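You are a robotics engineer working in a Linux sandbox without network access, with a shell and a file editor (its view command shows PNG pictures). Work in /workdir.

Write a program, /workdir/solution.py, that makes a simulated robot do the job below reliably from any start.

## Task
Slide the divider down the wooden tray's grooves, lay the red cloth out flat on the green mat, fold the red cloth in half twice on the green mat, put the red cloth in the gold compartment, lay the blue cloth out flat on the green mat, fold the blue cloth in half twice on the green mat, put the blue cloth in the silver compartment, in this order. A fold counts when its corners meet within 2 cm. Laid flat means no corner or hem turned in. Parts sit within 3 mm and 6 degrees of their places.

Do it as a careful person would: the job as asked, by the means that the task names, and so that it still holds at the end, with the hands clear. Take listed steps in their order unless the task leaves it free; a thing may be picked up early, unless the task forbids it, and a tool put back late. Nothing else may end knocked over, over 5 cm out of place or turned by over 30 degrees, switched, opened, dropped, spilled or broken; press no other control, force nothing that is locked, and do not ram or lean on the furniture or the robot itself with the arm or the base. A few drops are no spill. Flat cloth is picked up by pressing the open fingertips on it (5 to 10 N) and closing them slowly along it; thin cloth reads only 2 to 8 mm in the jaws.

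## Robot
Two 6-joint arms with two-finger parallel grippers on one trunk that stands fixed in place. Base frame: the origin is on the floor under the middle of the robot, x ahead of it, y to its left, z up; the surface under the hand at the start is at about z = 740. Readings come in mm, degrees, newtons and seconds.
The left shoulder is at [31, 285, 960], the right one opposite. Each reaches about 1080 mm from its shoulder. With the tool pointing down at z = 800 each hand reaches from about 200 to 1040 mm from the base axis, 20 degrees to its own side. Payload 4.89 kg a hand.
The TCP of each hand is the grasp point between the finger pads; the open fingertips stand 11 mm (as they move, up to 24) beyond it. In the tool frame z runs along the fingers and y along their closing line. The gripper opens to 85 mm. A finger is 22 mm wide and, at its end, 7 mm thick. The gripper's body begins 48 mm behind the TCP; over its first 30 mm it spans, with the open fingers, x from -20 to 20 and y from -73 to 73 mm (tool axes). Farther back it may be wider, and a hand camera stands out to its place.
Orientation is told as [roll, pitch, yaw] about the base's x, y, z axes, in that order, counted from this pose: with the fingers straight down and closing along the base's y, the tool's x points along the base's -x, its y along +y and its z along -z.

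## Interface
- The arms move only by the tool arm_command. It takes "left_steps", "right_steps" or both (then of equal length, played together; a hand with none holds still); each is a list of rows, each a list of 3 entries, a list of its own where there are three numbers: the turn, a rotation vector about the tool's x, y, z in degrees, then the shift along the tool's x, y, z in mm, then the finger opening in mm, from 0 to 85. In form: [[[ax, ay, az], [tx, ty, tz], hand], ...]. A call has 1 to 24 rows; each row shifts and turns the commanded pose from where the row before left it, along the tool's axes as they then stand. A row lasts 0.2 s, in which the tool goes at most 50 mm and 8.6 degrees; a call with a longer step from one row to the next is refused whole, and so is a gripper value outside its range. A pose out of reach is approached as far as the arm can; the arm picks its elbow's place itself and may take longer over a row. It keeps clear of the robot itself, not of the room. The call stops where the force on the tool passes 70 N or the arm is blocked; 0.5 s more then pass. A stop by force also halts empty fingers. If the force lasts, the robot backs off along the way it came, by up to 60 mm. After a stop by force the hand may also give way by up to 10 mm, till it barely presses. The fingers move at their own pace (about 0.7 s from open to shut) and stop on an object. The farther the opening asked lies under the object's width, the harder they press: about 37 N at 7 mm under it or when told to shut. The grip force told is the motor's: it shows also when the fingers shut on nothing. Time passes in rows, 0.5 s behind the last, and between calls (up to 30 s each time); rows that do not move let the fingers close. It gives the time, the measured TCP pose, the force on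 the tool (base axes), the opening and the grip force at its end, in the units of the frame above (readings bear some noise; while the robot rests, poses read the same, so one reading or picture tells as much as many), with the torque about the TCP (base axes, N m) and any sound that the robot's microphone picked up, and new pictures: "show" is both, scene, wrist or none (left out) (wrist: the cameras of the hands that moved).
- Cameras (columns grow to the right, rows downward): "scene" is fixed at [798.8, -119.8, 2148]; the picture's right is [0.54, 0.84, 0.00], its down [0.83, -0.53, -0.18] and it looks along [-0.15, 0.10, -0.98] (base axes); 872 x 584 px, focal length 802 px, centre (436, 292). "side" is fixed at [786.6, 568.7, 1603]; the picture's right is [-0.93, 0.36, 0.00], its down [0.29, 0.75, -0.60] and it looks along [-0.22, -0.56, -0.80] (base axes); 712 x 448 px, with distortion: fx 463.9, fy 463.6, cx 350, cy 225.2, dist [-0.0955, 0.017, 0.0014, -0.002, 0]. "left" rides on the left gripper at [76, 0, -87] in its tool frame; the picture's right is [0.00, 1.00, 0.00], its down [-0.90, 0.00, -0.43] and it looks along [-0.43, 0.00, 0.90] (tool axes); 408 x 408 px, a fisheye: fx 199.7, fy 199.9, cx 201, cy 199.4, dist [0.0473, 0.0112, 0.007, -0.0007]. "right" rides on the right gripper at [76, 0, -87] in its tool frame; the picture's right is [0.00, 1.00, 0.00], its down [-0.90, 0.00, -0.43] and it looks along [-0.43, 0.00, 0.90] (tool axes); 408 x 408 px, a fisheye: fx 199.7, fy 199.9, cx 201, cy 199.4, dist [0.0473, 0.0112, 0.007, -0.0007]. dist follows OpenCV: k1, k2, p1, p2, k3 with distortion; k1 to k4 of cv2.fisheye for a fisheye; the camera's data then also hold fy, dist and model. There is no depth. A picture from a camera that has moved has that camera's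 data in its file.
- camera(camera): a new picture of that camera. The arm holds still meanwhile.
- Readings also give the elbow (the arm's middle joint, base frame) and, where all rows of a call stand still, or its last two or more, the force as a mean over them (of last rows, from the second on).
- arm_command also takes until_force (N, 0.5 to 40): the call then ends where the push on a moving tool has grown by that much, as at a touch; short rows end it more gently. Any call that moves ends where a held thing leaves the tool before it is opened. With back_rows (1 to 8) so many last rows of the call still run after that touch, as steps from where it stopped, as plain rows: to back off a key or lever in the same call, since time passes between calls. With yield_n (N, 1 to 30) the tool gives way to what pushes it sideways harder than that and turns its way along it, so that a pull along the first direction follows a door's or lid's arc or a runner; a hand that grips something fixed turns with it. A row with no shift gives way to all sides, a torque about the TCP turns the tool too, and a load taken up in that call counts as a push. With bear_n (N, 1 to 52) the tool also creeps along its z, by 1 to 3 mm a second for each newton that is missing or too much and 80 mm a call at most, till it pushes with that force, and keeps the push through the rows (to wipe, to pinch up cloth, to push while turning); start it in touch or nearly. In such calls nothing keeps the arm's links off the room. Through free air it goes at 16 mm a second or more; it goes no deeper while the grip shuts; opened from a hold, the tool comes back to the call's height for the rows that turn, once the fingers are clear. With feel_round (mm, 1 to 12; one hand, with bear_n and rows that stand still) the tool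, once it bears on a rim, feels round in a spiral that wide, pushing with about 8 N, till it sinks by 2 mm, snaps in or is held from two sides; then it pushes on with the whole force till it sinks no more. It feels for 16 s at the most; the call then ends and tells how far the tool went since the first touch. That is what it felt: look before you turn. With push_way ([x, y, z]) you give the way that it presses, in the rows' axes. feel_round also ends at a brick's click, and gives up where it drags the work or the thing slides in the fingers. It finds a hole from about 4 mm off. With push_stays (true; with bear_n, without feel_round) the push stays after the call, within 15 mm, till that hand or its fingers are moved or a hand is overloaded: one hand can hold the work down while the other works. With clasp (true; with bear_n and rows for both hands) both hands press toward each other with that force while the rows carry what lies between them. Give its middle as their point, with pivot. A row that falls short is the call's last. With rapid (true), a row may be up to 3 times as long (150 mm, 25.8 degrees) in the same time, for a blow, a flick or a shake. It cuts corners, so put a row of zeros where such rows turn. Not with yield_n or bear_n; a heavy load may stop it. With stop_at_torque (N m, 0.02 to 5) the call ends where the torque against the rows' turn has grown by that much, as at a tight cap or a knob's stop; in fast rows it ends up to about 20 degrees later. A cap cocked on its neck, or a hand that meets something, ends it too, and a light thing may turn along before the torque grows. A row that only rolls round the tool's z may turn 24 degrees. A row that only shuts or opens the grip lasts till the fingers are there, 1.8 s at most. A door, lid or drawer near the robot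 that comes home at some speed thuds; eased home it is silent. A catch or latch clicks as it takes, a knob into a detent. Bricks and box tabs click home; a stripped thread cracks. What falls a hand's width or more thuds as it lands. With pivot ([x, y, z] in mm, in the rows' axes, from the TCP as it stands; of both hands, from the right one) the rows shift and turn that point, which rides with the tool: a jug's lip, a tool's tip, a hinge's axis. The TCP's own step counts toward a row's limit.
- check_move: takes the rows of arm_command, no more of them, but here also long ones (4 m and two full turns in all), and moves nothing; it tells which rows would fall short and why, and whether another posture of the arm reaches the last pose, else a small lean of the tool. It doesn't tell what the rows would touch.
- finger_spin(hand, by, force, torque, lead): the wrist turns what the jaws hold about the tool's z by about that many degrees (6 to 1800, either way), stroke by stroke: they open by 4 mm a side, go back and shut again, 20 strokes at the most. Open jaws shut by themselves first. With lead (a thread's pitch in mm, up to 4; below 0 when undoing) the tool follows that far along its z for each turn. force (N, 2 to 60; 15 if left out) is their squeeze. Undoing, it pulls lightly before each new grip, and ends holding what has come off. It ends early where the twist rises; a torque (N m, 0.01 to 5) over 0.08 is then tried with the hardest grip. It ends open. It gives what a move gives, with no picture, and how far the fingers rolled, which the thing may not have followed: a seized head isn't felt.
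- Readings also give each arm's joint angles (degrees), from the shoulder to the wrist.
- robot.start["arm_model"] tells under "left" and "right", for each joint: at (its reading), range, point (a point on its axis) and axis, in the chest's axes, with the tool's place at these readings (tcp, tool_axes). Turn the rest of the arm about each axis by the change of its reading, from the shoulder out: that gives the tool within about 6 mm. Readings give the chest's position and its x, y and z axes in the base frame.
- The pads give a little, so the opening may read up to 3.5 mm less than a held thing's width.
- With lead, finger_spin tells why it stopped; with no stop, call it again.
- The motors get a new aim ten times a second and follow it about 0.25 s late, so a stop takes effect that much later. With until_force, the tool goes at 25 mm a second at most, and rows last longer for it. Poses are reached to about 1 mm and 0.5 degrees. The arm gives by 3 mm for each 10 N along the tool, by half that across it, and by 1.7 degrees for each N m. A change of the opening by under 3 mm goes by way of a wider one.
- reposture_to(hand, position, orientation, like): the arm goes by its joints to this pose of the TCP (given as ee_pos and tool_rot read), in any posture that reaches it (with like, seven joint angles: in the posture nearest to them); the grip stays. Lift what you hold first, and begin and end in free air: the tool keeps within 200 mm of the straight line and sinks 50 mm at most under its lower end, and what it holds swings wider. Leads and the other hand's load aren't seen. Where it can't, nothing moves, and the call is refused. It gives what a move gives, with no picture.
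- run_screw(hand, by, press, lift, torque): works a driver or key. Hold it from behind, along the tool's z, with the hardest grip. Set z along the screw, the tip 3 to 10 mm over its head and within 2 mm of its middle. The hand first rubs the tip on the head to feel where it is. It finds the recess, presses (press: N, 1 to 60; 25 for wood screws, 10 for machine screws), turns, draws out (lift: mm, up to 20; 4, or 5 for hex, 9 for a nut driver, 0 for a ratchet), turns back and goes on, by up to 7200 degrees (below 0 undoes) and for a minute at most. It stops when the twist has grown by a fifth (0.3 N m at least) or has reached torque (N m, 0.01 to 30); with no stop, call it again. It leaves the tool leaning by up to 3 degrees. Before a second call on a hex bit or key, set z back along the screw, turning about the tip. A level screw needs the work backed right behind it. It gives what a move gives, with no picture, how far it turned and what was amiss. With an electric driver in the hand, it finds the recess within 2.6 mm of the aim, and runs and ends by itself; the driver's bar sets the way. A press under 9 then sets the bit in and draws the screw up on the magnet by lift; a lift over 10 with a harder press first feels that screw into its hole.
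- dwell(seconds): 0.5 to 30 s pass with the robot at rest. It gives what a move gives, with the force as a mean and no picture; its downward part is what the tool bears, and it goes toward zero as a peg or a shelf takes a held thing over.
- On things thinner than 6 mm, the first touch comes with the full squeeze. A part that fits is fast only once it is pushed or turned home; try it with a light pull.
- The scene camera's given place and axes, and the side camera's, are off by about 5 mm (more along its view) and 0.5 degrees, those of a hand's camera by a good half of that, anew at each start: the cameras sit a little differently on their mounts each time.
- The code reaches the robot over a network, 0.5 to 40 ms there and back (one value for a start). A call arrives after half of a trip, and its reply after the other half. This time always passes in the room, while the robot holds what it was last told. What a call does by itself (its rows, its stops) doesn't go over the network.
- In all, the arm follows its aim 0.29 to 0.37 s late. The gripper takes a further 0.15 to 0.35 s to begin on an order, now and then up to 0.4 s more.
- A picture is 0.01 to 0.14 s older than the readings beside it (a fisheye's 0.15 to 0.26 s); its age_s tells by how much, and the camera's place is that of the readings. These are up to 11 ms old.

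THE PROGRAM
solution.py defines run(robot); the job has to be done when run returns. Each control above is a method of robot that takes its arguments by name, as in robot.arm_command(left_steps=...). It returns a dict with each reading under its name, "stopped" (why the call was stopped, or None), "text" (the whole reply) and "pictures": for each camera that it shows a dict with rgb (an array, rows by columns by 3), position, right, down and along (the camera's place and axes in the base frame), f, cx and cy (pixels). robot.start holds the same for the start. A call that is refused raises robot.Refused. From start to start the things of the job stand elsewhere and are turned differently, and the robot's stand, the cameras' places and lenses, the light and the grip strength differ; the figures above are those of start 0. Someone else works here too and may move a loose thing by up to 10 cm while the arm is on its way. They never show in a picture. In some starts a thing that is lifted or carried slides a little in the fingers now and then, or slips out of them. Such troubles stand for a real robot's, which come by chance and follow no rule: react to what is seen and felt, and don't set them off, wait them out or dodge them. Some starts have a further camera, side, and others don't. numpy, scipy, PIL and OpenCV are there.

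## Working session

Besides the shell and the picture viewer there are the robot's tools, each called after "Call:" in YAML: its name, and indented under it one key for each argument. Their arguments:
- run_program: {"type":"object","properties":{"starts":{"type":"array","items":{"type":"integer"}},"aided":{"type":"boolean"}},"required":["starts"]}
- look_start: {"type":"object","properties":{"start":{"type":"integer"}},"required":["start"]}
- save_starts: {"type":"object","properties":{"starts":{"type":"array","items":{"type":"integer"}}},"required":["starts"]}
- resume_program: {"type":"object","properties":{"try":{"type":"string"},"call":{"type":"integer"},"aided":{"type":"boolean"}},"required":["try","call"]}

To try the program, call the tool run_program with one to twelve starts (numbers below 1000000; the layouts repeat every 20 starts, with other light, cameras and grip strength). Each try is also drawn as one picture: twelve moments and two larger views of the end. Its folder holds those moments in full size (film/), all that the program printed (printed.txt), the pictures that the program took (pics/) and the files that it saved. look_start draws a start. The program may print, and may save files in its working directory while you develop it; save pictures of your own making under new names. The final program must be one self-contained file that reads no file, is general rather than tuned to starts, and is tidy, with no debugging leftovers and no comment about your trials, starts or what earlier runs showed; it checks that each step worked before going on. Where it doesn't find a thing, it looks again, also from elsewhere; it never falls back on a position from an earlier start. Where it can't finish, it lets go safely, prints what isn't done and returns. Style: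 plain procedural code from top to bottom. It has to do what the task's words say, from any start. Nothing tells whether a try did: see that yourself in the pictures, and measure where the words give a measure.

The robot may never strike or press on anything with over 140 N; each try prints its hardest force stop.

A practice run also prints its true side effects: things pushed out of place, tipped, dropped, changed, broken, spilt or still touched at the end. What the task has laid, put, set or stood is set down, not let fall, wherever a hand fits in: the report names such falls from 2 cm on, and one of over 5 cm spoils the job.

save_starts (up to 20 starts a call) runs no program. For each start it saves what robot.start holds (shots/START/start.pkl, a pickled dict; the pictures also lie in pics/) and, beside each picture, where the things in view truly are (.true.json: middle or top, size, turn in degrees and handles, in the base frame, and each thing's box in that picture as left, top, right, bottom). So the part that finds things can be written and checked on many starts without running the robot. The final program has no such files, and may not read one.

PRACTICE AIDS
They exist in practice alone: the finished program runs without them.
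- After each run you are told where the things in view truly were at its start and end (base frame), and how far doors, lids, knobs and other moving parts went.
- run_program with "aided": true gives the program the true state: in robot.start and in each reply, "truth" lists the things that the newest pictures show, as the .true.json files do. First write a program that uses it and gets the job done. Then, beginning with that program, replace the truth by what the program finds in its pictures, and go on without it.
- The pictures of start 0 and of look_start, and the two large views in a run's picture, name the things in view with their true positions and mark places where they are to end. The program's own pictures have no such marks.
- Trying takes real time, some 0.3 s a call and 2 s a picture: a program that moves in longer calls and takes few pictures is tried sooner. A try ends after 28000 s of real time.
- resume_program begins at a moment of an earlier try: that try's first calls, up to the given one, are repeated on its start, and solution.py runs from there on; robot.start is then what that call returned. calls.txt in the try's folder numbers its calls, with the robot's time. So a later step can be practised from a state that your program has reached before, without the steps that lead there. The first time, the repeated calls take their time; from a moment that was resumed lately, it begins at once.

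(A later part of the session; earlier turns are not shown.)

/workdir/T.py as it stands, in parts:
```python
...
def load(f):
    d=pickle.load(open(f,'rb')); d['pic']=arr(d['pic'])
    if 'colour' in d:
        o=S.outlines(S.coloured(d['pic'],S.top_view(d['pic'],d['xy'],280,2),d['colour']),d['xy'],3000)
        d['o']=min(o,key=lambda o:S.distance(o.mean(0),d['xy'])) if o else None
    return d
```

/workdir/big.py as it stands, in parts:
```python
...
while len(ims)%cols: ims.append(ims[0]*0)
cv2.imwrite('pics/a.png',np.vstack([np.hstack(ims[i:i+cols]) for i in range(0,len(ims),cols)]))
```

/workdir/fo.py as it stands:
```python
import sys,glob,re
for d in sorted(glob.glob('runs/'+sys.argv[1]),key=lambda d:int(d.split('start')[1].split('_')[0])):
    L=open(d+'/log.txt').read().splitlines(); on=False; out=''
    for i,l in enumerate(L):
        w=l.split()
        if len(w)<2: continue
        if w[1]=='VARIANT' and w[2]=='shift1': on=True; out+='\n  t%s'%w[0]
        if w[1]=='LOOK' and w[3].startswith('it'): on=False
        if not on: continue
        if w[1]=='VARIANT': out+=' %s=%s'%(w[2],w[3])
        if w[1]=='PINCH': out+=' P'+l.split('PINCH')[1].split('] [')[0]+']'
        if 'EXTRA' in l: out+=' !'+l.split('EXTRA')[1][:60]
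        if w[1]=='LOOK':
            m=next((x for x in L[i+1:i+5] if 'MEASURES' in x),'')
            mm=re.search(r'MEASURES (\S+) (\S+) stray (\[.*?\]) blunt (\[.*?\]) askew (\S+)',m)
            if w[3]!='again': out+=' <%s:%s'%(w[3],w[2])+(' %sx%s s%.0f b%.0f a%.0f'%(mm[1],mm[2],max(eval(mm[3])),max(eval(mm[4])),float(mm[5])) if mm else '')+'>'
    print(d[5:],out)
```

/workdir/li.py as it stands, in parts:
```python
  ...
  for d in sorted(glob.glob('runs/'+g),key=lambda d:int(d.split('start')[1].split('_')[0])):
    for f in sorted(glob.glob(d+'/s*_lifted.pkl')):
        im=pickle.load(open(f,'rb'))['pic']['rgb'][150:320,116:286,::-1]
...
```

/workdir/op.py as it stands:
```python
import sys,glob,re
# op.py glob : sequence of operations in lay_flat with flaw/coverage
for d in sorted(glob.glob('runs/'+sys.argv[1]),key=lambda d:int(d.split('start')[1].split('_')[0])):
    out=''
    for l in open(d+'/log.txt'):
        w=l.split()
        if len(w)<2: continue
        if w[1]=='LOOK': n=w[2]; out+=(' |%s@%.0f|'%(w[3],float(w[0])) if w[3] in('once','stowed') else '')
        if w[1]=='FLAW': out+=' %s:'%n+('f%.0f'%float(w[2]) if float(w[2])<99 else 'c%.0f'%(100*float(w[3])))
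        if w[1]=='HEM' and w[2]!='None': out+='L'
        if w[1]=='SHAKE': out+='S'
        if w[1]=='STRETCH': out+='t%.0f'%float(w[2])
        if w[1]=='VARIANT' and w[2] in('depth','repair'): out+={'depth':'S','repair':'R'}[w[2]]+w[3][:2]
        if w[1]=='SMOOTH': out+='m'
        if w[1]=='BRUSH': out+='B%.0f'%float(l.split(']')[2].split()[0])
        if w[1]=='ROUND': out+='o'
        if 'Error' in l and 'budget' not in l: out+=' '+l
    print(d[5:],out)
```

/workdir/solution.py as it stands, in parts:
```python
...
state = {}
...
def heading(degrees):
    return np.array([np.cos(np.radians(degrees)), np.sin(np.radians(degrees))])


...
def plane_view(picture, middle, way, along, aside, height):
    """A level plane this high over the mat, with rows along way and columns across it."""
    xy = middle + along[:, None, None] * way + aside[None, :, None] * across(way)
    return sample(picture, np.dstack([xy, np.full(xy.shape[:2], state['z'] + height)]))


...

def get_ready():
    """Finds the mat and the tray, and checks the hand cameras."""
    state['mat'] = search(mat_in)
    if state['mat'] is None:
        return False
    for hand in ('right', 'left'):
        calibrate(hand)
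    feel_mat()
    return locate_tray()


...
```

Call:
run_program:
  starts: [12,13,14,15,16,17,18,19,20,21,22,23]
  aided: true

```text
start 12: the program ran to its end; ended at 628 s after 323 calls; force stops 0; side effects: none; picture: runs/024_start12/film.png
truly, at the start (base frame, mm): dark divider middle [817.0, 48.0, 767.0], turned -89.0 degrees; red cloth middle [553.0, -291.0, 758.0]; green mat top [614.0, 15.0, 741.0], turned -90.0 degrees; gold compartment top [527.0, 330.0, 745.0], turned -90.0 degrees; blue cloth middle [728.0, -291.0, 757.0]; silver compartment top [701.0, 330.0, 745.0], turned -90.0 degrees; scrap tray middle [649.0, -510.0, 751.0], turned -90.0 degrees; knurled filter nut middle [639.0, -660.0, 847.0], turned -90.0 degrees; filter cover middle [639.0, -660.0, 802.0], turned -90.0 degrees; clogged cartridge middle [534.0, -560.0, 763.0], turned -90.0 degrees; wooden cloth tray middle [614.0, 330.0, 760.0], turned -90.0 degrees; filter leaflet middle [948.0, -660.0, 873.0], turned -90.0 degrees; slotted block middle [817.0, 48.0, 747.0], turned -89.0 degrees
truly, at the end (base frame, mm): dark divider middle [817.0, 48.0, 767.0], turned -90.0 degrees; red cloth middle [608.0, 89.0, 744.0]; green mat top [614.0, 15.0, 741.0], turned -90.0 degrees; gold compartment top [527.0, 330.0, 745.0], turned -90.0 degrees; blue cloth middle [728.0, -291.0, 757.0]; silver compartment top [701.0, 330.0, 745.0], turned -90.0 degrees; purple case middle [589.0, 495.0, 753.0], turned -97.0 degrees; clogged cartridge middle [534.0, -560.0, 763.0], turned -90.0 degrees; wooden cloth tray middle [614.0, 330.0, 760.0], turned -90.0 degrees; scrap tray middle [649.0, -510.0, 751.0], turned -90.0 degrees; white case middle [679.0,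 490.0, 753.0], turned -85.0 degrees; mailer right front ear middle [506.0, 580.0, 741.0], turned to 0.0 degrees (shut 90.0, open 0.0); knurled filter nut middle [639.0, -660.0, 847.0], turned -90.0 degrees; mailer right side middle [582.0, 580.0, 741.0], turned to 0.0 degrees (shut 90.0, open 0.0); filter cover middle [639.0, -660.0, 802.0], turned -90.0 degrees; mailer right back ear middle [657.0, 580.0, 741.0], turned to 0.0 degrees (shut 90.0, open 0.0)
truly, parts that move: mailer right front ear turns from 90 (shut) to 0 (open) degrees: 0 at the start, 0 to 0 on the way, 0 at the end; mailer right side turns from 90 (shut) to 0 (open) degrees: 0 at the start, 0 to 0 on the way, 0 at the end; mailer right back ear turns from 90 (shut) to 0 (open) degrees: 0 at the start, 0 to 0 on the way, 0 at the end; mailer right lid wing turns from 90 (shut) to 0 (open) degrees: 0 at the start, 0 to 0 on the way, 0 at the end; mailer front wall turns from 90 (shut) to 0 (open) degrees: -0 at the start, -0 to -0 on the way, -0 at the end; mailer wall top turns from 90 (shut) to 0 (open) degrees: -0 at the start, -0 to -0 on the way, -0 at the end; mailer inner wall turns from 90 (shut) to 0 (open) degrees: -0 at the start, -0 to -0 on the way, -0 at the end
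Not done: folding the red cloth and putting it in the gold compartment
Not done: folding the blue cloth and putting it in the silver compartment

start 13: the program ran to its end; ended at 627 s after 314 calls; force stops 0; side effects: none; picture: runs/024_start13/film.png
truly, at the start (base frame, mm): dark divider middle [841.0, 27.0, 767.0], turned -107.0 degrees; red cloth middle [553.0, -291.0, 758.0]; green mat top [614.0, 15.0, 741.0], turned -90.0 degrees; gold compartment top [527.0, 330.0, 745.0], turned -90.0 degrees; blue cloth middle [729.0, -291.0, 757.0]; silver compartment top [701.0, 330.0, 745.0], turned -90.0 degrees; wooden cloth tray middle [614.0, 330.0, 760.0], turned -90.0 degrees; scrap tray middle [649.0, -510.0, 751.0], turned -90.0 degrees; clogged cartridge middle [534.0, -560.0, 763.0], turned -90.0 degrees; knurled filter nut middle [639.0, -660.0, 847.0], turned -90.0 degrees; filter cover middle [639.0, -660.0, 802.0], turned -90.0 degrees; slotted block middle [841.0, 27.0, 747.0], turned -107.0 degrees; purple case middle [589.0, 495.0, 753.0], turned -97.0 degrees; white case middle [679.0, 490.0, 753.0], turned -85.0 degrees
truly, at the end (base frame, mm): dark divider middle [841.0, 27.0, 767.0], turned -107.0 degrees; red cloth middle [618.0, -14.0, 743.0]; green mat top [614.0, 15.0, 741.0], turned -90.0 degrees; gold compartment top [527.0, 330.0, 745.0], turned -90.0 degrees; blue cloth middle [729.0, -291.0, 757.0]; silver compartment top [701.0, 330.0, 745.0], turned -90.0 degrees; purple case middle [589.0, 495.0, 753.0], turned -97.0 degrees; clogged cartridge middle [534.0, -560.0, 763.0], turned -90.0 degrees; wooden cloth tray middle [614.0, 330.0, 760.0], turned -90.0 degrees; scrap tray middle [649.0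, -510.0, 751.0], turned -90.0 degrees; white case middle [679.0, 490.0, 753.0], turned -85.0 degrees; mailer right front ear middle [506.0, 580.0, 741.0], turned to 0.0 degrees (shut 90.0, open 0.0); knurled filter nut middle [639.0, -660.0, 847.0], turned -90.0 degrees; mailer right side middle [582.0, 580.0, 741.0], turned to 0.0 degrees (shut 90.0, open 0.0); filter cover middle [639.0, -660.0, 802.0], turned -90.0 degrees; mailer right back ear middle [657.0, 580.0, 741.0], turned to 0.0 degrees (shut 90.0, open 0.0)
truly, parts that move: mailer right front ear turns from 90 (shut) to 0 (open) degrees: 0 at the start, 0 to 0 on the way, 0 at the end; mailer right side turns from 90 (shut) to 0 (open) degrees: 0 at the start, 0 to 0 on the way, 0 at the end; mailer right back ear turns from 90 (shut) to 0 (open) degrees: 0 at the start, 0 to 0 on the way, 0 at the end; mailer right lid wing turns from 90 (shut) to 0 (open) degrees: 0 at the start, 0 to 0 on the way, 0 at the end; mailer front wall turns from 90 (shut) to 0 (open) degrees: -0 at the start, -0 to -0 on the way, -0 at the end; mailer wall top turns from 90 (shut) to 0 (open) degrees: -0 at the start, -0 to -0 on the way, -0 at the end; mailer inner wall turns from 90 (shut) to 0 (open) degrees: -0 at the start, -0 to -0 on the way, -0 at the end
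Not done: folding the red cloth and putting it in the gold compartment
Not done: folding the blue cloth and putting it in the silver compartment

start 14: the program ran to its end; ended at 616 s after 320 calls; force stops 0; side effects: none; picture: runs/024_start14/film.png
truly, at the start (base frame, mm): dark divider middle [829.0, 81.0, 767.0], turned -96.0 degrees; red cloth middle [553.0, -291.0, 758.0]; green mat top [614.0, 15.0, 741.0], turned -90.0 degrees; gold compartment top [527.0, 330.0, 745.0], turned -90.0 degrees; blue cloth middle [729.0, -291.0, 757.0]; silver compartment top [701.0, 330.0, 745.0], turned -90.0 degrees; mailer right front ear middle [506.0, 580.0, 741.0], turned to 0.0 degrees (shut 90.0, open 0.0); mailer inner wall middle [463.0, 695.0, 741.0], turned to -0.0 degrees (shut 90.0, open 0.0); mailer wall top middle [485.0, 695.0, 741.0], turned to -0.0 degrees (shut 90.0, open 0.0); mailer front wall middle [507.0, 695.0, 741.0], turned to -0.0 degrees (shut 90.0, open 0.0); scrap tray middle [649.0, -510.0, 751.0], turned -90.0 degrees; mailer right side middle [582.0, 580.0, 741.0], turned to 0.0 degrees (shut 90.0, open 0.0); clogged cartridge middle [534.0, -560.0, 763.0], turned -90.0 degrees; purple case middle [589.0, 495.0, 753.0], turned -97.0 degrees; mailer middle [582.0, 695.0, 741.0], turned -90.0 degrees; knurled filter nut middle [639.0, -660.0, 847.0], turned -90.0 degrees
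truly, at the end (base frame, mm): dark divider middle [829.0, 81.0, 767.0], turned -96.0 degrees; red cloth middle [549.0, 25.0, 745.0]; green mat top [614.0, 15.0, 741.0], turned -90.0 degrees; gold compartment top [527.0, 330.0, 745.0], turned -90.0 degrees; blue cloth middle [729.0, -291.0, 757.0]; silver compartment top [701.0, 330.0, 745.0], turned -90.0 degrees; purple case middle [589.0, 495.0, 753.0], turned -97.0 degrees; clogged cartridge middle [534.0, -560.0, 763.0], turned -90.0 degrees; wooden cloth tray middle [614.0, 330.0, 760.0], turned -90.0 degrees; scrap tray middle [649.0, -510.0, 751.0], turned -90.0 degrees; white case middle [679.0, 490.0, 753.0], turned -85.0 degrees; mailer right front ear middle [506.0, 580.0, 741.0], turned to 0.0 degrees (shut 90.0, open 0.0); knurled filter nut middle [639.0, -660.0, 847.0], turned -90.0 degrees; mailer right side middle [582.0, 580.0, 741.0], turned to 0.0 degrees (shut 90.0, open 0.0); filter cover middle [639.0, -660.0, 802.0], turned -90.0 degrees; mailer right back ear middle [657.0, 580.0, 741.0], turned to 0.0 degrees (shut 90.0, open 0.0)
truly, parts that move: mailer right front ear turns from 90 (shut) to 0 (open) degrees: 0 at the start, 0 to 0 on the way, 0 at the end; mailer inner wall turns from 90 (shut) to 0 (open) degrees: -0 at the start, -0 to -0 on the way, -0 at the end; mailer wall top turns from 90 (shut) to 0 (open) degrees: -0 at the start, -0 to -0 on the way, -0 at the end; mailer front wall turns from 90 (shut) to 0 (open) degrees: -0 at the start, -0 to -0 on the way, -0 at the end; mailer right side turns from 90 (shut) to 0 (open) degrees: 0 at the start, 0 to 0 on the way, 0 at the end; mailer right back ear turns from 90 (shut) to 0 (open) degrees: 0 at the start, 0 to 0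 on the way, 0 at the end; mailer right lid wing turns from 90 (shut) to 0 (open) degrees: 0 at the start, 0 to 0 on the way, 0 at the end
Not done: folding the red cloth and putting it in the gold compartment
Not done: folding the blue cloth and putting it in the silver compartment

start 15: the program ran to its end; ended at 621 s after 324 calls; force stops 0; side effects: none; picture: runs/024_start15/film.png
truly, at the start (base frame, mm): dark divider middle [865.0, 153.0, 767.0], turned -61.0 degrees; red cloth middle [553.0, -291.0, 758.0]; green mat top [614.0, 15.0, 741.0], turned -90.0 degrees; gold compartment top [527.0, 330.0, 745.0], turned -90.0 degrees; blue cloth middle [728.0, -291.0, 757.0]; silver compartment top [701.0, 330.0, 745.0], turned -90.0 degrees; wooden cloth tray middle [614.0, 330.0, 760.0], turned -90.0 degrees; scrap tray middle [649.0, -510.0, 751.0], turned -90.0 degrees; clogged cartridge middle [534.0, -560.0, 763.0], turned -90.0 degrees; knurled filter nut middle [639.0, -660.0, 847.0], turned -90.0 degrees
truly, at the end (base frame, mm): dark divider middle [865.0, 153.0, 767.0], turned -61.0 degrees; red cloth middle [612.0, 34.0, 743.0]; green mat top [614.0, 15.0, 741.0], turned -90.0 degrees; gold compartment top [527.0, 330.0, 745.0], turned -90.0 degrees; blue cloth middle [728.0, -291.0, 757.0]; silver compartment top [701.0, 330.0, 745.0], turned -90.0 degrees; purple case middle [589.0, 495.0, 753.0], turned -97.0 degrees; clogged cartridge middle [534.0, -560.0, 763.0], turned -90.0 degrees; wooden cloth tray middle [614.0, 330.0, 760.0], turned -90.0 degrees; scrap tray middle [649.0, -510.0, 751.0], turned -90.0 degrees; white case middle [679.0, 490.0, 753.0], turned -85.0 degrees; mailer right front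 ear middle [506.0, 580.0, 741.0], turned to 0.0 degrees (shut 90.0, open 0.0); knurled filter nut middle [639.0, -660.0, 847.0], turned -90.0 degrees; mailer right side middle [582.0, 580.0, 741.0], turned to 0.0 degrees (shut 90.0, open 0.0); filter cover middle [639.0, -660.0, 802.0], turned -90.0 degrees; mailer right back ear middle [657.0, 580.0, 741.0], turned to 0.0 degrees (shut 90.0, open 0.0)
truly, parts that move: mailer right front ear turns from 90 (shut) to 0 (open) degrees: 0 at the start, 0 to 0 on the way, 0 at the end; mailer right side turns from 90 (shut) to 0 (open) degrees: 0 at the start, 0 to 0 on the way, 0 at the end; mailer right back ear turns from 90 (shut) to 0 (open) degrees: 0 at the start, 0 to 0 on the way, 0 at the end; mailer right lid wing turns from 90 (shut) to 0 (open) degrees: 0 at the start, 0 to 0 on the way, 0 at the end; mailer front wall turns from 90 (shut) to 0 (open) degrees: -0 at the start, -0 to -0 on the way, -0 at the end; mailer wall top turns from 90 (shut) to 0 (open) degrees: -0 at the start, -0 to -0 on the way, -0 at the end; mailer inner wall turns from 90 (shut) to 0 (open) degrees: -0 at the start, -0 to -0 on the way, -0 at the end
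Not done: folding the red cloth and putting it in the gold compartment
Not done: folding the blue cloth and putting it in the silver compartment

start 16: the program ran to its end; ended at 691 s after 363 calls; force stops 0; side effects: none; picture: runs/024_start16/film.png
truly, at the start (base frame, mm): dark divider middle [857.0, 48.0, 767.0], turned -110.0 degrees; red cloth middle [553.0, -291.0, 758.0]; green mat top [614.0, 15.0, 741.0], turned -90.0 degrees; gold compartment top [527.0, 330.0, 745.0], turned -90.0 degrees; blue cloth middle [729.0, -291.0, 757.0]; silver compartment top [701.0, 330.0, 745.0], turned -90.0 degrees; wooden cloth tray middle [614.0, 330.0, 760.0], turned -90.0 degrees; slotted block middle [857.0, 48.0, 747.0], turned -110.0 degrees; white case middle [679.0, 490.0, 753.0], turned -85.0 degrees; purple case middle [589.0, 495.0, 753.0], turned -97.0 degrees; clogged cartridge middle [534.0, -560.0, 763.0], turned -90.0 degrees; scrap tray middle [649.0, -510.0, 751.0], turned -90.0 degrees; knurled filter nut middle [639.0, -660.0, 847.0], turned -90.0 degrees; filter cover middle [639.0, -660.0, 802.0], turned -90.0 degrees
truly, at the end (base frame, mm): dark divider middle [857.0, 48.0, 767.0], turned -110.0 degrees; red cloth middle [536.0, 336.0, 749.0]; green mat top [614.0, 15.0, 741.0], turned -90.0 degrees; gold compartment top [527.0, 330.0, 745.0], turned -90.0 degrees; blue cloth middle [729.0, -291.0, 757.0]; silver compartment top [701.0, 330.0, 745.0], turned -90.0 degrees; purple case middle [589.0, 495.0, 753.0], turned -97.0 degrees; clogged cartridge middle [534.0, -560.0, 763.0], turned -90.0 degrees; wooden cloth tray middle [614.0, 330.0, 760.0], turned -90.0 degrees; scrap tray middle [649.0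, -510.0, 751.0], turned -90.0 degrees; white case middle [679.0, 490.0, 753.0], turned -85.0 degrees; mailer right front ear middle [506.0, 580.0, 741.0], turned to 0.0 degrees (shut 90.0, open 0.0); knurled filter nut middle [639.0, -660.0, 847.0], turned -90.0 degrees; mailer right side middle [582.0, 580.0, 741.0], turned to 0.0 degrees (shut 90.0, open 0.0); filter cover middle [639.0, -660.0, 802.0], turned -90.0 degrees; mailer right back ear middle [657.0, 580.0, 741.0], turned to 0.0 degrees (shut 90.0, open 0.0)
truly, parts that move: mailer right front ear turns from 90 (shut) to 0 (open) degrees: 0 at the start, 0 to 0 on the way, 0 at the end; mailer right side turns from 90 (shut) to 0 (open) degrees: 0 at the start, 0 to 0 on the way, 0 at the end; mailer right back ear turns from 90 (shut) to 0 (open) degrees: 0 at the start, 0 to 0 on the way, 0 at the end; mailer right lid wing turns from 90 (shut) to 0 (open) degrees: 0 at the start, 0 to 0 on the way, 0 at the end; mailer front wall turns from 90 (shut) to 0 (open) degrees: -0 at the start, -0 to -0 on the way, -0 at the end; mailer wall top turns from 90 (shut) to 0 (open) degrees: -0 at the start, -0 to -0 on the way, -0 at the end; mailer inner wall turns from 90 (shut) to 0 (open) degrees: -0 at the start, -0 to -0 on the way, -0 at the end; mailer back wall turns from 90 (shut) to 0 (open) degrees: -0 at the start, -0 to -0 on the way, -0 at the end
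Not done: folding the blue cloth and putting it in the silver compartment

start 17: the program ran to its end; ended at 606 s after 296 calls; force stops 0; side effects: none; picture: runs/024_start17/film.png
truly, at the start (base frame, mm): dark divider middle [872.0, 108.0, 767.0], turned -70.0 degrees; red cloth middle [553.0, -291.0, 758.0]; green mat top [614.0, 15.0, 741.0], turned -90.0 degrees; gold compartment top [527.0, 330.0, 745.0], turned -90.0 degrees; blue cloth middle [729.0, -291.0, 757.0]; silver compartment top [701.0, 330.0, 745.0], turned -90.0 degrees; scrap tray middle [649.0, -510.0, 751.0], turned -90.0 degrees; wooden cloth tray middle [614.0, 330.0, 760.0], turned -90.0 degrees; knurled filter nut middle [639.0, -660.0, 847.0], turned -90.0 degrees; clogged cartridge middle [534.0, -560.0, 763.0], turned -90.0 degrees; filter cover middle [639.0, -660.0, 802.0], turned -90.0 degrees; slotted block middle [872.0, 108.0, 747.0], turned -70.0 degrees; white case middle [679.0, 490.0, 753.0], turned -85.0 degrees; purple case middle [589.0, 495.0, 753.0], turned -97.0 degrees
truly, at the end (base frame, mm): dark divider middle [872.0, 108.0, 767.0], turned -70.0 degrees; red cloth middle [616.0, 2.0, 744.0]; green mat top [614.0, 15.0, 741.0], turned -90.0 degrees; gold compartment top [527.0, 330.0, 745.0], turned -90.0 degrees; blue cloth middle [729.0, -291.0, 757.0]; silver compartment top [701.0, 330.0, 745.0], turned -90.0 degrees; purple case middle [589.0, 495.0, 753.0], turned -97.0 degrees; clogged cartridge middle [534.0, -560.0, 763.0], turned -90.0 degrees; wooden cloth tray middle [614.0, 330.0, 760.0], turned -90.0 degrees; scrap tray middle [649.0, -510.0, 751.0], turned -90.0 degrees; white case middle [679.0, 490.0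, 753.0], turned -85.0 degrees; mailer right front ear middle [506.0, 580.0, 741.0], turned to 0.0 degrees (shut 90.0, open 0.0); mailer right side middle [582.0, 580.0, 741.0], turned to 0.0 degrees (shut 90.0, open 0.0); knurled filter nut middle [639.0, -660.0, 847.0], turned -90.0 degrees; filter cover middle [639.0, -660.0, 802.0], turned -90.0 degrees; mailer right back ear middle [657.0, 580.0, 741.0], turned to 0.0 degrees (shut 90.0, open 0.0)
truly, parts that move: mailer right front ear turns from 90 (shut) to 0 (open) degrees: 0 at the start, 0 to 0 on the way, 0 at the end; mailer right side turns from 90 (shut) to 0 (open) degrees: 0 at the start, 0 to 0 on the way, 0 at the end; mailer right back ear turns from 90 (shut) to 0 (open) degrees: 0 at the start, 0 to 0 on the way, 0 at the end; mailer right lid wing turns from 90 (shut) to 0 (open) degrees: 0 at the start, 0 to 0 on the way, 0 at the end; mailer front wall turns from 90 (shut) to 0 (open) degrees: -0 at the start, -0 to -0 on the way, -0 at the end; mailer wall top turns from 90 (shut) to 0 (open) degrees: -0 at the start, -0 to -0 on the way, -0 at the end; mailer inner wall turns from 90 (shut) to 0 (open) degrees: -0 at the start, -0 to -0 on the way, -0 at the end
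Not done: folding the red cloth and putting it in the gold compartment
Not done: folding the blue cloth and putting it in the silver compartment

start 18: the program ran to its end; ended at 612 s after 305 calls; force stops 0; side effects: none; picture: runs/024_start18/film.png
truly, at the start (base frame, mm): dark divider middle [828.0, 149.0, 767.0], turned -101.0 degrees; red cloth middle [553.0, -291.0, 758.0]; green mat top [614.0, 15.0, 741.0], turned -90.0 degrees; gold compartment top [527.0, 330.0, 745.0], turned -90.0 degrees; blue cloth middle [728.0, -291.0, 757.0]; silver compartment top [701.0, 330.0, 745.0], turned -90.0 degrees; wooden cloth tray middle [614.0, 330.0, 760.0], turned -90.0 degrees; scrap tray middle [649.0, -510.0, 751.0], turned -90.0 degrees; purple case middle [589.0, 495.0, 753.0], turned -97.0 degrees; clogged cartridge middle [534.0, -560.0, 763.0], turned -90.0 degrees; white case middle [679.0, 490.0, 753.0], turned -85.0 degrees; slotted block middle [828.0, 149.0, 747.0], turned -101.0 degrees; knurled filter nut middle [639.0, -660.0, 847.0], turned -90.0 degrees
truly, at the end (base frame, mm): dark divider middle [833.0, 157.0, 767.0], turned -107.0 degrees; red cloth middle [605.0, 7.0, 743.0]; green mat top [614.0, 15.0, 741.0], turned -90.0 degrees; gold compartment top [527.0, 330.0, 745.0], turned -90.0 degrees; blue cloth middle [728.0, -291.0, 757.0]; silver compartment top [701.0, 330.0, 745.0], turned -90.0 degrees; purple case middle [589.0, 495.0, 753.0], turned -97.0 degrees; wooden cloth tray middle [614.0, 330.0, 760.0], turned -90.0 degrees; clogged cartridge middle [534.0, -560.0, 763.0], turned -90.0 degrees; white case middle [679.0, 490.0, 753.0], turned -85.0 degrees; mailer right front ear middle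 [506.0, 580.0, 741.0], turned to 0.0 degrees (shut 90.0, open 0.0); scrap tray middle [649.0, -510.0, 751.0], turned -90.0 degrees; mailer right side middle [582.0, 580.0, 741.0], turned to 0.0 degrees (shut 90.0, open 0.0); knurled filter nut middle [639.0, -660.0, 847.0], turned -90.0 degrees; filter cover middle [639.0, -660.0, 802.0], turned -90.0 degrees; mailer right back ear middle [657.0, 580.0, 741.0], turned to 0.0 degrees (shut 90.0, open 0.0)
truly, parts that move: mailer right front ear turns from 90 (shut) to 0 (open) degrees: 0 at the start, 0 to 0 on the way, 0 at the end; mailer right side turns from 90 (shut) to 0 (open) degrees: 0 at the start, 0 to 0 on the way, 0 at the end; mailer right back ear turns from 90 (shut) to 0 (open) degrees: 0 at the start, 0 to 0 on the way, 0 at the end; mailer right lid wing turns from 90 (shut) to 0 (open) degrees: 0 at the start, 0 to 0 on the way, 0 at the end; mailer front wall turns from 90 (shut) to 0 (open) degrees: -0 at the start, -0 to -0 on the way, -0 at the end; mailer wall top turns from 90 (shut) to 0 (open) degrees: -0 at the start, -0 to -0 on the way, -0 at the end; mailer inner wall turns from 90 (shut) to 0 (open) degrees: -0 at the start, -0 to -0 on the way, -0 at the end
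Not done: folding the red cloth and putting it in the gold compartment
Not done: folding the blue cloth and putting it in the silver compartment

start 19: the program ran to its end; ended at 614 s after 303 calls; force stops 0; side effects: none; picture: runs/024_start19/film.png
truly, at the start (base frame, mm): dark divider middle [844.0, 153.0, 767.0], turned -109.0 degrees; red cloth middle [553.0, -291.0, 758.0]; green mat top [614.0, 15.0, 741.0], turned -90.0 degrees; gold compartment top [527.0, 330.0, 745.0], turned -90.0 degrees; blue cloth middle [729.0, -291.0, 757.0]; silver compartment top [701.0, 330.0, 745.0], turned -90.0 degrees; wooden cloth tray middle [614.0, 330.0, 760.0], turned -90.0 degrees; scrap tray middle [649.0, -510.0, 751.0], turned -90.0 degrees; slotted block middle [844.0, 153.0, 747.0], turned -109.0 degrees; clogged cartridge middle [534.0, -560.0, 763.0], turned -90.0 degrees; knurled filter nut middle [639.0, -660.0, 847.0], turned -90.0 degrees; filter cover middle [639.0, -660.0, 802.0], turned -90.0 degrees; purple case middle [589.0, 495.0, 753.0], turned -97.0 degrees; white case middle [679.0, 490.0, 753.0], turned -85.0 degrees
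truly, at the end (base frame, mm): dark divider middle [841.0, 154.0, 767.0], turned -109.0 degrees; red cloth middle [528.0, 325.0, 752.0]; green mat top [614.0, 15.0, 741.0], turned -90.0 degrees; gold compartment top [527.0, 330.0, 745.0], turned -90.0 degrees; blue cloth middle [621.0, 26.0, 743.0]; silver compartment top [701.0, 330.0, 745.0], turned -90.0 degrees; purple case middle [589.0, 495.0, 753.0], turned -97.0 degrees; clogged cartridge middle [534.0, -560.0, 763.0], turned -90.0 degrees; wooden cloth tray middle [614.0, 330.0, 760.0], turned -90.0 degrees; scrap tray middle [649.0, -510.0, 751.0], turned -90.0 degrees; white case middle [679.0, 490.0, 753.0], turned -85.0 degrees; mailer right front ear middle [506.0, 580.0, 741.0], turned to 0.0 degrees (shut 90.0, open 0.0); knurled filter nut middle [639.0, -660.0, 847.0], turned -90.0 degrees; mailer right side middle [582.0, 580.0, 741.0], turned to 0.0 degrees (shut 90.0, open 0.0); filter cover middle [639.0, -660.0, 802.0], turned -90.0 degrees; mailer right back ear middle [657.0, 580.0, 741.0], turned to 0.0 degrees (shut 90.0, open 0.0)
truly, parts that move: mailer right front ear turns from 90 (shut) to 0 (open) degrees: 0 at the start, 0 to 0 on the way, 0 at the end; mailer right side turns from 90 (shut) to 0 (open) degrees: 0 at the start, 0 to 0 on the way, 0 at the end; mailer right back ear turns from 90 (shut) to 0 (open) degrees: 0 at the start, 0 to 0 on the way, 0 at the end; mailer right lid wing turns from 90 (shut) to 0 (open) degrees: 0 at the start, 0 to 0 on the way, 0 at the end; mailer front wall turns from 90 (shut) to 0 (open) degrees: -0 at the start, -0 to -0 on the way, -0 at the end; mailer wall top turns from 90 (shut) to 0 (open) degrees: -0 at the start, -0 to -0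 on the way, -0 at the end; mailer inner wall turns from 90 (shut) to 0 (open) degrees: -0 at the start, -0 to -0 on the way, -0 at the end; mailer back wall turns from 90 (shut) to 0 (open) degrees: -0 at the start, -0 to -0 on the way, -0 at the end
Not done: folding the blue cloth and putting it in the silver compartment

start 20: the program ran to its end; ended at 635 s after 321 calls; force stops 0; side effects: none; picture: runs/024_start20/film.png
truly, at the start (base frame, mm): dark divider middle [853.0, 51.0, 767.0], turned -119.0 degrees; red cloth middle [553.0, -291.0, 758.0]; green mat top [614.0, 15.0, 741.0], turned -90.0 degrees; gold compartment top [527.0, 330.0, 745.0], turned -90.0 degrees; blue cloth middle [728.0, -291.0, 757.0]; silver compartment top [701.0, 330.0, 745.0], turned -90.0 degrees; knurled filter nut middle [639.0, -660.0, 847.0], turned -90.0 degrees; scrap tray middle [649.0, -510.0, 751.0], turned -90.0 degrees; filter cover middle [639.0, -660.0, 802.0], turned -90.0 degrees; wooden cloth tray middle [614.0, 330.0, 760.0], turned -90.0 degrees; clogged cartridge middle [534.0, -560.0, 763.0], turned -90.0 degrees; white case middle [679.0, 490.0, 753.0], turned -85.0 degrees; purple case middle [589.0, 495.0, 753.0], turned -97.0 degrees; slotted block middle [853.0, 51.0, 747.0], turned -119.0 degrees; filter leaflet middle [948.0, -660.0, 873.0], turned -90.0 degrees
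truly, at the end (base frame, mm): dark divider middle [849.0, 53.0, 767.0], turned -120.0 degrees; red cloth middle [589.0, -68.0, 744.0]; green mat top [614.0, 15.0, 741.0], turned -90.0 degrees; gold compartment top [527.0, 330.0, 745.0], turned -90.0 degrees; blue cloth middle [728.0, -291.0, 757.0]; silver compartment top [701.0, 330.0, 745.0], turned -90.0 degrees; purple case middle [589.0, 495.0, 753.0], turned -97.0 degrees; clogged cartridge middle [534.0, -560.0, 763.0], turned -90.0 degrees; wooden cloth tray middle [614.0, 330.0, 760.0], turned -90.0 degrees; scrap tray middle [649.0, -510.0, 751.0], turned -90.0 degrees; white case middle [679.0, 490.0, 753.0], turned -85.0 degrees; mailer right front ear middle [506.0, 580.0, 741.0], turned to 0.0 degrees (shut 90.0, open 0.0); knurled filter nut middle [639.0, -660.0, 847.0], turned -90.0 degrees; mailer right side middle [582.0, 580.0, 741.0], turned to 0.0 degrees (shut 90.0, open 0.0); filter cover middle [639.0, -660.0, 802.0], turned -90.0 degrees; mailer right back ear middle [657.0, 580.0, 741.0], turned to 0.0 degrees (shut 90.0, open 0.0)
truly, parts that move: mailer right front ear turns from 90 (shut) to 0 (open) degrees: 0 at the start, 0 to 0 on the way, 0 at the end; mailer right side turns from 90 (shut) to 0 (open) degrees: 0 at the start, 0 to 0 on the way, 0 at the end; mailer right back ear turns from 90 (shut) to 0 (open) degrees: 0 at the start, 0 to 0 on the way, 0 at the end; mailer right lid wing turns from 90 (shut) to 0 (open) degrees: 0 at the start, 0 to 0 on the way, 0 at the end; mailer front wall turns from 90 (shut) to 0 (open) degrees: -0 at the start, -0 to -0 on the way, -0 at the end; mailer wall top turns from 90 (shut) to 0 (open) degrees: -0 at the start, -0 to -0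 on the way, -0 at the end; mailer inner wall turns from 90 (shut) to 0 (open) degrees: -0 at the start, -0 to -0 on the way, -0 at the end
Not done: folding the red cloth and putting it in the gold compartment
Not done: folding the blue cloth and putting it in the silver compartment

start 21: the program ran to its end; ended at 684 s after 352 calls; force stops 0; side effects: none; picture: runs/024_start21/film.png
truly, at the start (base frame, mm): dark divider middle [840.0, 78.0, 767.0], turned -72.0 degrees; red cloth middle [553.0, -291.0, 758.0]; green mat top [614.0, 15.0, 741.0], turned -90.0 degrees; gold compartment top [527.0, 330.0, 745.0], turned -90.0 degrees; blue cloth middle [728.0, -291.0, 757.0]; silver compartment top [701.0, 330.0, 745.0], turned -90.0 degrees; wooden cloth tray middle [614.0, 330.0, 760.0], turned -90.0 degrees; slotted block middle [840.0, 78.0, 747.0], turned -72.0 degrees; white case middle [679.0, 490.0, 753.0], turned -85.0 degrees; clogged cartridge middle [534.0, -560.0, 763.0], turned -90.0 degrees; purple case middle [589.0, 495.0, 753.0], turned -97.0 degrees; scrap tray middle [649.0, -510.0, 751.0], turned -90.0 degrees; knurled filter nut middle [639.0, -660.0, 847.0], turned -90.0 degrees; mailer right back ear middle [657.0, 580.0, 741.0], turned to 0.0 degrees (shut 90.0, open 0.0); filter cover middle [639.0, -660.0, 802.0], turned -90.0 degrees; mailer right lid wing middle [730.0, 590.0, 741.0], turned to 0.0 degrees (shut 90.0, open 0.0)
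truly, at the end (base frame, mm): dark divider middle [840.0, 78.0, 767.0], turned -72.0 degrees; red cloth middle [541.0, 327.0, 752.0]; green mat top [614.0, 15.0, 741.0], turned -90.0 degrees; gold compartment top [527.0, 330.0, 745.0], turned -90.0 degrees; blue cloth middle [709.0, 335.0, 750.0]; silver compartment top [701.0, 330.0, 745.0], turned -90.0 degrees; purple case middle [589.0, 495.0, 753.0], turned -97.0 degrees; clogged cartridge middle [534.0, -560.0, 763.0], turned -90.0 degrees; wooden cloth tray middle [614.0, 330.0, 760.0], turned -90.0 degrees; scrap tray middle [649.0, -510.0, 751.0], turned -90.0 degrees; white case middle [679.0, 490.0, 753.0], turned -85.0 degrees; mailer right front ear middle [506.0, 580.0, 741.0], turned to 0.0 degrees (shut 90.0, open 0.0); knurled filter nut middle [639.0, -660.0, 847.0], turned -90.0 degrees; mailer right side middle [582.0, 580.0, 741.0], turned to 0.0 degrees (shut 90.0, open 0.0); filter cover middle [639.0, -660.0, 802.0], turned -90.0 degrees; mailer right back ear middle [657.0, 580.0, 741.0], turned to 0.0 degrees (shut 90.0, open 0.0)
truly, parts that move: mailer right back ear turns from 90 (shut) to 0 (open) degrees: 0 at the start, 0 to 0 on the way, 0 at the end; mailer right lid wing turns from 90 (shut) to 0 (open) degrees: 0 at the start, 0 to 0 on the way, 0 at the end; mailer right front ear turns from 90 (shut) to 0 (open) degrees: 0 at the start, 0 to 0 on the way, 0 at the end; mailer right side turns from 90 (shut) to 0 (open) degrees: 0 at the start, 0 to 0 on the way, 0 at the end; mailer front wall turns from 90 (shut) to 0 (open) degrees: -0 at the start, -0 to -0 on the way, -0 at the end; mailer wall top turns from 90 (shut) to 0 (open) degrees: -0 at the start, -0 to -0 on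 the way, -0 at the end; mailer inner wall turns from 90 (shut) to 0 (open) degrees: -0 at the start, -0 to -0 on the way, -0 at the end; mailer back wall turns from 90 (shut) to 0 (open) degrees: -0 at the start, -0 to -0 on the way, -0 at the end

start 22: the program ran to its end; ended at 676 s after 320 calls; force stops 0; side effects: none; picture: runs/024_start22/film.png
truly, at the start (base frame, mm): dark divider middle [830.0, 72.0, 767.0], turned -85.0 degrees; red cloth middle [553.0, -291.0, 758.0]; green mat top [614.0, 15.0, 741.0], turned -90.0 degrees; gold compartment top [527.0, 330.0, 745.0], turned -90.0 degrees; blue cloth middle [729.0, -291.0, 757.0]; silver compartment top [701.0, 330.0, 745.0], turned -90.0 degrees; wooden cloth tray middle [614.0, 330.0, 760.0], turned -90.0 degrees; scrap tray middle [649.0, -510.0, 751.0], turned -90.0 degrees; clogged cartridge middle [534.0, -560.0, 763.0], turned -90.0 degrees; slotted block middle [830.0, 72.0, 747.0], turned -85.0 degrees; knurled filter nut middle [639.0, -660.0, 847.0], turned -90.0 degrees; filter cover middle [639.0, -660.0, 802.0], turned -90.0 degrees; purple case middle [589.0, 495.0, 753.0], turned -97.0 degrees; white case middle [679.0, 490.0, 753.0], turned -85.0 degrees
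truly, at the end (base frame, mm): dark divider middle [830.0, 72.0, 767.0], turned -85.0 degrees; red cloth middle [530.0, 332.0, 751.0]; green mat top [614.0, 15.0, 741.0], turned -90.0 degrees; gold compartment top [527.0, 330.0, 745.0], turned -90.0 degrees; blue cloth middle [729.0, -291.0, 757.0]; silver compartment top [701.0, 330.0, 745.0], turned -90.0 degrees; purple case middle [589.0, 495.0, 753.0], turned -97.0 degrees; clogged cartridge middle [534.0, -560.0, 763.0], turned -90.0 degrees; wooden cloth tray middle [614.0, 330.0, 760.0], turned -90.0 degrees; scrap tray middle [649.0, -510.0, 751.0], turned -90.0 degrees; white case middle [679.0, 490.0, 753.0], turned -85.0 degrees; mailer right front ear middle [506.0, 580.0, 741.0], turned to 0.0 degrees (shut 90.0, open 0.0); knurled filter nut middle [639.0, -660.0, 847.0], turned -90.0 degrees; mailer right side middle [582.0, 580.0, 741.0], turned to 0.0 degrees (shut 90.0, open 0.0); filter cover middle [639.0, -660.0, 802.0], turned -90.0 degrees; mailer right back ear middle [657.0, 580.0, 741.0], turned to 0.0 degrees (shut 90.0, open 0.0)
truly, parts that move: mailer right front ear turns from 90 (shut) to 0 (open) degrees: 0 at the start, 0 to 0 on the way, 0 at the end; mailer right side turns from 90 (shut) to 0 (open) degrees: 0 at the start, 0 to 0 on the way, 0 at the end; mailer right back ear turns from 90 (shut) to 0 (open) degrees: 0 at the start, 0 to 0 on the way, 0 at the end; mailer right lid wing turns from 90 (shut) to 0 (open) degrees: 0 at the start, 0 to 0 on the way, 0 at the end; mailer front wall turns from 90 (shut) to 0 (open) degrees: -0 at the start, -0 to -0 on the way, -0 at the end; mailer wall top turns from 90 (shut) to 0 (open) degrees: -0 at the start, -0 to -0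 on the way, -0 at the end; mailer inner wall turns from 90 (shut) to 0 (open) degrees: -0 at the start, -0 to -0 on the way, -0 at the end
Not done: folding the blue cloth and putting it in the silver compartment

start 23: the program ran to its end; ended at 671 s after 315 calls; force stops 0; side effects: none; picture: runs/024_start23/film.png
truly, at the start (base frame, mm): dark divider middle [841.0, 114.0, 767.0], turned -69.0 degrees; red cloth middle [553.0, -291.0, 758.0]; green mat top [614.0, 15.0, 741.0], turned -90.0 degrees; gold compartment top [527.0, 330.0, 745.0], turned -90.0 degrees; blue cloth middle [728.0, -291.0, 757.0]; silver compartment top [701.0, 330.0, 745.0], turned -90.0 degrees; wooden cloth tray middle [614.0, 330.0, 760.0], turned -90.0 degrees; purple case middle [589.0, 495.0, 753.0], turned -97.0 degrees; slotted block middle [841.0, 114.0, 747.0], turned -69.0 degrees; white case middle [679.0, 490.0, 753.0], turned -85.0 degrees; clogged cartridge middle [534.0, -560.0, 763.0], turned -90.0 degrees; scrap tray middle [649.0, -510.0, 751.0], turned -90.0 degrees
truly, at the end (base frame, mm): dark divider middle [841.0, 114.0, 767.0], turned -69.0 degrees; red cloth middle [534.0, 331.0, 749.0]; green mat top [614.0, 15.0, 741.0], turned -90.0 degrees; gold compartment top [527.0, 330.0, 745.0], turned -90.0 degrees; blue cloth middle [637.0, 8.0, 751.0]; silver compartment top [701.0, 330.0, 745.0], turned -90.0 degrees; purple case middle [589.0, 495.0, 753.0], turned -97.0 degrees; clogged cartridge middle [534.0, -560.0, 763.0], turned -90.0 degrees; wooden cloth tray middle [614.0, 330.0, 760.0], turned -90.0 degrees; scrap tray middle [649.0, -510.0, 751.0], turned -90.0 degrees; white case middle [679.0, 490.0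, 753.0], turned -85.0 degrees; mailer right front ear middle [506.0, 580.0, 741.0], turned to 0.0 degrees (shut 90.0, open 0.0); knurled filter nut middle [639.0, -660.0, 847.0], turned -90.0 degrees; mailer right side middle [582.0, 580.0, 741.0], turned to 0.0 degrees (shut 90.0, open 0.0); filter cover middle [639.0, -660.0, 802.0], turned -90.0 degrees; mailer right back ear middle [657.0, 580.0, 741.0], turned to 0.0 degrees (shut 90.0, open 0.0)
truly, parts that move: mailer right front ear turns from 90 (shut) to 0 (open) degrees: 0 at the start, 0 to 0 on the way, 0 at the end; mailer right side turns from 90 (shut) to 0 (open) degrees: 0 at the start, 0 to 0 on the way, 0 at the end; mailer right back ear turns from 90 (shut) to 0 (open) degrees: 0 at the start, 0 to 0 on the way, 0 at the end; mailer right lid wing turns from 90 (shut) to 0 (open) degrees: 0 at the start, 0 to 0 on the way, 0 at the end; mailer front wall turns from 90 (shut) to 0 (open) degrees: -0 at the start, -0 to -0 on the way, -0 at the end; mailer wall top turns from 90 (shut) to 0 (open) degrees: -0 at the start, -0 to -0 on the way, -0 at the end; mailer inner wall turns from 90 (shut) to 0 (open) degrees: -0 at the start, -0 to -0 on the way, -0 at the end; mailer lid turns from 90 (shut) to 0 (open) degrees: -0 at the start, -0 to -0 on the way, -0 at the end
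Not done: folding the blue cloth and putting it in the silver compartment
```

```bash
cd /workdir; python3 op.py '024_*'; python3 fo.py '024_*' | sed 's/shift1=3 //; s/opening3=34//'
```

```text
024_start12  2:c20S 3:c57L 4:c77m 5:c81t64 6:c83t48 7:c85t42 8:c84t7 9:c86Lo 10:c85t7 11:c86L 12:f33m 13:f8 |once@295| 15:c48L 16:c49L 17:c51L 18:c50L 19:c56L 20:c76m 21:c85t27 22:f39B24 23:c84t26 24:f44t16 25:f45t16 26:f43t11 27:f40t7 28:f38B24
024_start13  2:c20S 3:c61L 4:c76m 5:c84t58 6:c86t51 7:c86t16 8:c88t4 9:c86Lo 10:c86t6 11:c88L 12:f34m 13:f6 |once@282|S 18:c24L 19:c67L 20:f26m 21:f15B9 22:f17B10 23:f12t12 24:f9t5 25:f10t5 26:f9L 27:f30m 28:f11B7
024_start14  2:c20S 3:c40L 4:c47L 5:c64Lo 6:c70t84 7:c70t77 8:c70t11 9:c72L 10:f17m 11:f14B9 12:f15B10 13:f14t9 14:f12Lo 15:f12t10 16:f12L 17:f27m 18:f16B10 19:f13B8 20:f12t8 21:f10 |once@466|S 26:c42L 27:c54L
024_start15  2:c20S 3:c62L 4:c80m 5:c85t34 6:c84t24 7:c83L 8:f28m 9:f5 |once@200|S 14:c35S 15:c44L 16:f22m 17:f15B8 18:f15B9 19:f12t6 20:f12L 21:c86m 22:f14B7 23:f12B6 24:f15B9 25:f13B8
024_start16  2:c20S 3:c44L 4:c54L 5:c54L 6:c85m 7:f11B7 8:f12B7 9:f12B6 10:f14B8 11:f12t12 12:f13Lo 13:f12t10 14:f12L 15:f19m 16:f14B9 17:f12B8 18:f13B8 19:f10t10 20:f14t9 21:f13L 22:f8m 23:f5 |once@593| |stowed@680|
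024_start17  2:c19S 3:c58L 4:c87m 5:f5 |once@141|S 10:c43S 11:c30S 12:c39L 13:c56S 14:c47S 15:c55S 16:c38S 17:c50L 18:c81m 19:f44B20 20:c83t47 21:c85t30 22:c85t27 23:c86t26
024_start18  2:c19S 3:c61L 4:c83m 5:c85t54 6:f10B6 7:f8t7 8:f10B7 9:f13B6 10:f12t12 11:f5o 12:f8t8 13:f5 |once@292|S 18:c27L 19:c24S 20:c26S 21:c35S 22:c58L 23:c67L 24:c87m 25:f8t8
024_start19  2:c20S 3:c45L 4:f22m 5:f6 |once@142| |stowed@248| 12:c24S 13:c46L 14:c64Lo 15:c66L 16:c84L 17:f19m 18:f17B11 19:f17B11 20:f14B8 21:f13t12 22:f13Lo 23:f15t8 24:f18t5 25:f16L 26:f22m
024_start20  2:c20S 3:c43L 4:c76m 5:c87t34 6:f16B7 7:f17B10 8:f6 |once@209|S 13:c42S 14:c42S 15:c43L 16:c40L 17:c43L 18:c74m 19:c82t30 20:c85t19 21:f50B19 22:c87t19 23:f47B16 24:c87t19 25:f38B12
024_start21  2:c19S 3:c38L 4:c77m 5:c80t33 6:c82t39 7:f16B8 8:f7 |once@207| |stowed@299| 15:c24S 16:c49L 17:c71m 18:c84t43 19:c82t15 20:c85L 21:c83t42 22:c84t31 23:c85t47 24:c86t34 25:c86t6 26:c87L 27:f33m 28:f7 |once@574| |stowed@673|
024_start22  2:c20S 3:c56L 4:c76m 5:c82t63 6:c82t24 7:c79t6 8:c81Lo 9:c80t8 10:c82L 11:f17m 12:f8t8 13:f8B6 14:f6 |once@313| 16:c50L 17:c55L 18:c84m 19:f14B8 20:f11B6 21:f5 |once@545| |stowed@665|
024_start23  2:c20S 3:c55Lo 4:c55L 5:f14m 6:f8t8 7:f4 |once@184| 9:f19m 10:f7t5 11:f5 |once@288| |stowed@386| 18:c24S 19:c40L 20:c48S 21:c48L 22:f25m 23:f7 |once@591|S
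024_start12 
  t244.1 P [1.8, 2.1] <once:14 133.8x256.0 s3 b6 a2> P [1.7, 2.5]
024_start13 
  t250.9 P [2.2, 2.1] <once:14 126.2x259.2 s9 b9 a5> bare=9 <bared:15 125.4x257.4 s9 b9 a4> P [1.9, 2.4] <after:16 131.0x135.7 s11 b12 a3> P [1.9]
024_start14 
  t439.4 P [1.8, 2.0] <once:22 125.5x256.6 s8 b10 a1> bare=9 <bared:23 124.4x256.7 s9 b10 a3> P [2.5, 1.6] <after:24 130.3x133.9 s12 b14 a4> P [2.0]
024_start15 
  t175.3 P [1.5, 1.9] <once:10 125.2x254.3 s2 b2 a1> bare=9 <bared:11 122.6x254.2 s2 b2 a1> P [1.8, 1.7] <after:12 130.9x134.6 s13 b17 a1> P [2.2]
024_start16 
  t566.9 P [1.5, 1.7] <once:24 123.4x254.4 s4 b6 a2> bare=9 <bared:25 120.2x254.3 s3 b4 a2> P [2.5, 2.1] <after:26 126.0x132.7 s8 b9 a4>  P [2.4, 1.9] <stowed:28 124.4x129.4 s9 b9 a3>
024_start17 
  t110.3 P [2.0, 1.9] <once:6 126.6x255.5 s2 b3 a1> bare=9 <bared:7 123.4x255.2 s3 b4 a1> P [1.6, 2.4] <after:8 129.5x135.4 s12 b15 a9> P [1.8]
024_start18 
  t260.8 P [1.9, 1.9] <once:14 123.7x254.0 s2 b5 a2> bare=14 <bared:15 122.9x254.0 s2 b6 a4> P [1.1, 2.3] <after:16 131.2x135.5 s13 b16 a4> P [0.0]
024_start19 
  t112.5 P [1.6, 1.6] <once:6 124.3x253.9 s2 b3 a3> bare=9 <bared:7 123.5x253.7 s2 b3 a3> P [2.5, 1.5] <after:8 127.8x130.2 s6 b9 a4>  P [6.7, 4.0] <stowed:10 123.2x125.9 s5 b10 a16>
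024_start20 
  t182.7 P [2.2, 1.6] <once:9 126.0x256.8 s3 b6 a1> bare=9 <bared:10 124.6x256.4 s4 b7 a0> P [1.9, 1.5] <after:11 127.1x130.2 s9 b14 a4> P [1.6]
024_start21 
  t167.9 P [1.5, 1.6] <once:9 124.3x252.5 s4 b6 a2> bare=14 <bared:10 122.6x252.9 s3 b4 a2> P [2.3, 2.7] <after:11 125.6x134.7 s7 b9 a4>  P [8.9, 1.9] <stowed:13 134.6x141.6 s20 b22 a35>
  t548.2 P [1.6, 2.0] <once:29 126.3x259.2 s3 b5 a1> bare=14 <bared:30 122.1x259.1 s3 b3 a1> P [2.3, 1.9] <after:31 128.4x134.2 s5 b7 a3>  P [2.5, 2.5] <stowed:33 124.5x127.1 s5 b6 a2>
024_start22 
  t280.2 P [2.1, 1.9] <once:15 121.9x255.3 s8 b6 a2> P [3.4, 1.9]
  t511.0 P [2.0, 2.0] <once:22 124.8x256.6 s5 b6 a1> bare=9 <bared:23 124.3x256.1 s5 b7 a3> P [2.9, 2.4] <after:24 128.2x130.1 s8 b11 a3>  P [2.8, 2.8] <stowed:26 123.6x127.1 s10 b12 a3>
024_start23 
  t152.8 P [2.1, 2.2] <once:8 127.3x261.2 s6 b7 a8> P [1.7, 0.1] P [1.8]
  t252.4 P [1.8, 2.0] <once:12 124.0x257.7 s6 b8 a4> bare=14 <bared:13 121.4x256.5 s8 b10 a3> P [2.4, 2.0] <after:14 125.5x133.4 s5 b8 a6>  P [2.9, 2.9] <stowed:16 124.2x126.2 s4 b6 a9>
  t560.4 P [2.2, 1.9] <once:24 128.4x257.3 s3 b5 a5> bare=9 <bared:25 126.2x256.5 s2 b4 a6> P [7.7, 1.6] <after:26 141.0x143.2 s18 b19 a42> P [0.6]
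```

```bash
cd /workdir; cat > f2.py <<'E'
import sys,glob,pickle,cv2,numpy as np,re,os
exec(open('solution.py').read().split('def get_ready')[0])
# f2.py size perrow glob : plain, bared, pinched, lifted, after for each second fold
size,per=int(sys.argv[1]),int(sys.argv[2]); rows=[]; state['z']=741
def raw(f,half=60,cy=195):
    im=pickle.load(open(f,'rb'))['pic']['rgb'][cy-half:cy+half,201-half:201+half,::-1]
    return cv2.resize((255*(im/255.)**0.65).astype(np.uint8),(size,size),interpolation=cv2.INTER_CUBIC)
def rect(f):
    d=pickle.load(open(f,'rb')); s=np.linspace(-55,55,size)
    im=plane_view(d['pic'],d['xy']-heading(45)*20,-heading(45),s,s,2)
    return (255*(np.clip(im,0,255)/255.)**0.65)[:,:,::-1].astype(np.uint8).copy()
for d in sorted(glob.glob('runs/'+sys.argv[3]),key=lambda d:int(d.split('start')[1])):
    B=sorted(glob.glob(d+'/q*_bared.pkl')); P=sorted(glob.glob(d+'/s*_pinched.pkl')); L=sorted(glob.glob(d+'/s*_lifted.pkl'))
    A=[f for f in sorted(glob.glob(d+'/v*.pkl')) if pickle.load(open(f,'rb'))['tag']=='again']
    for b,p,l,a in zip(B,P,L,A):
        v=pickle.load(open(a,'rb')); s=np.linspace(-95,95,size)
        im=np.clip(plane_view(v['pic'],v['xy'],heading(0),s,s,6),0,255); im=(255*(im/255.)**0.65)[:,:,::-1].astype(np.uint8).copy()
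        r=np.hstack([rect(b),raw(p),raw(l),im]); cv2.putText(r,d[6:8]+'.'+d.split('start')[1],(2,14),0,0.5,(0,255,255),1); rows.append(r)
while len(rows)%per: rows.append(rows[0]*0)
cv2.imwrite('pics/a.png',np.vstack([np.hstack(rows[i:i+per]) for i in range(0,len(rows),per)]))
E
python3 f2.py 225 2 '024_*'
```

```text
(no output)
```

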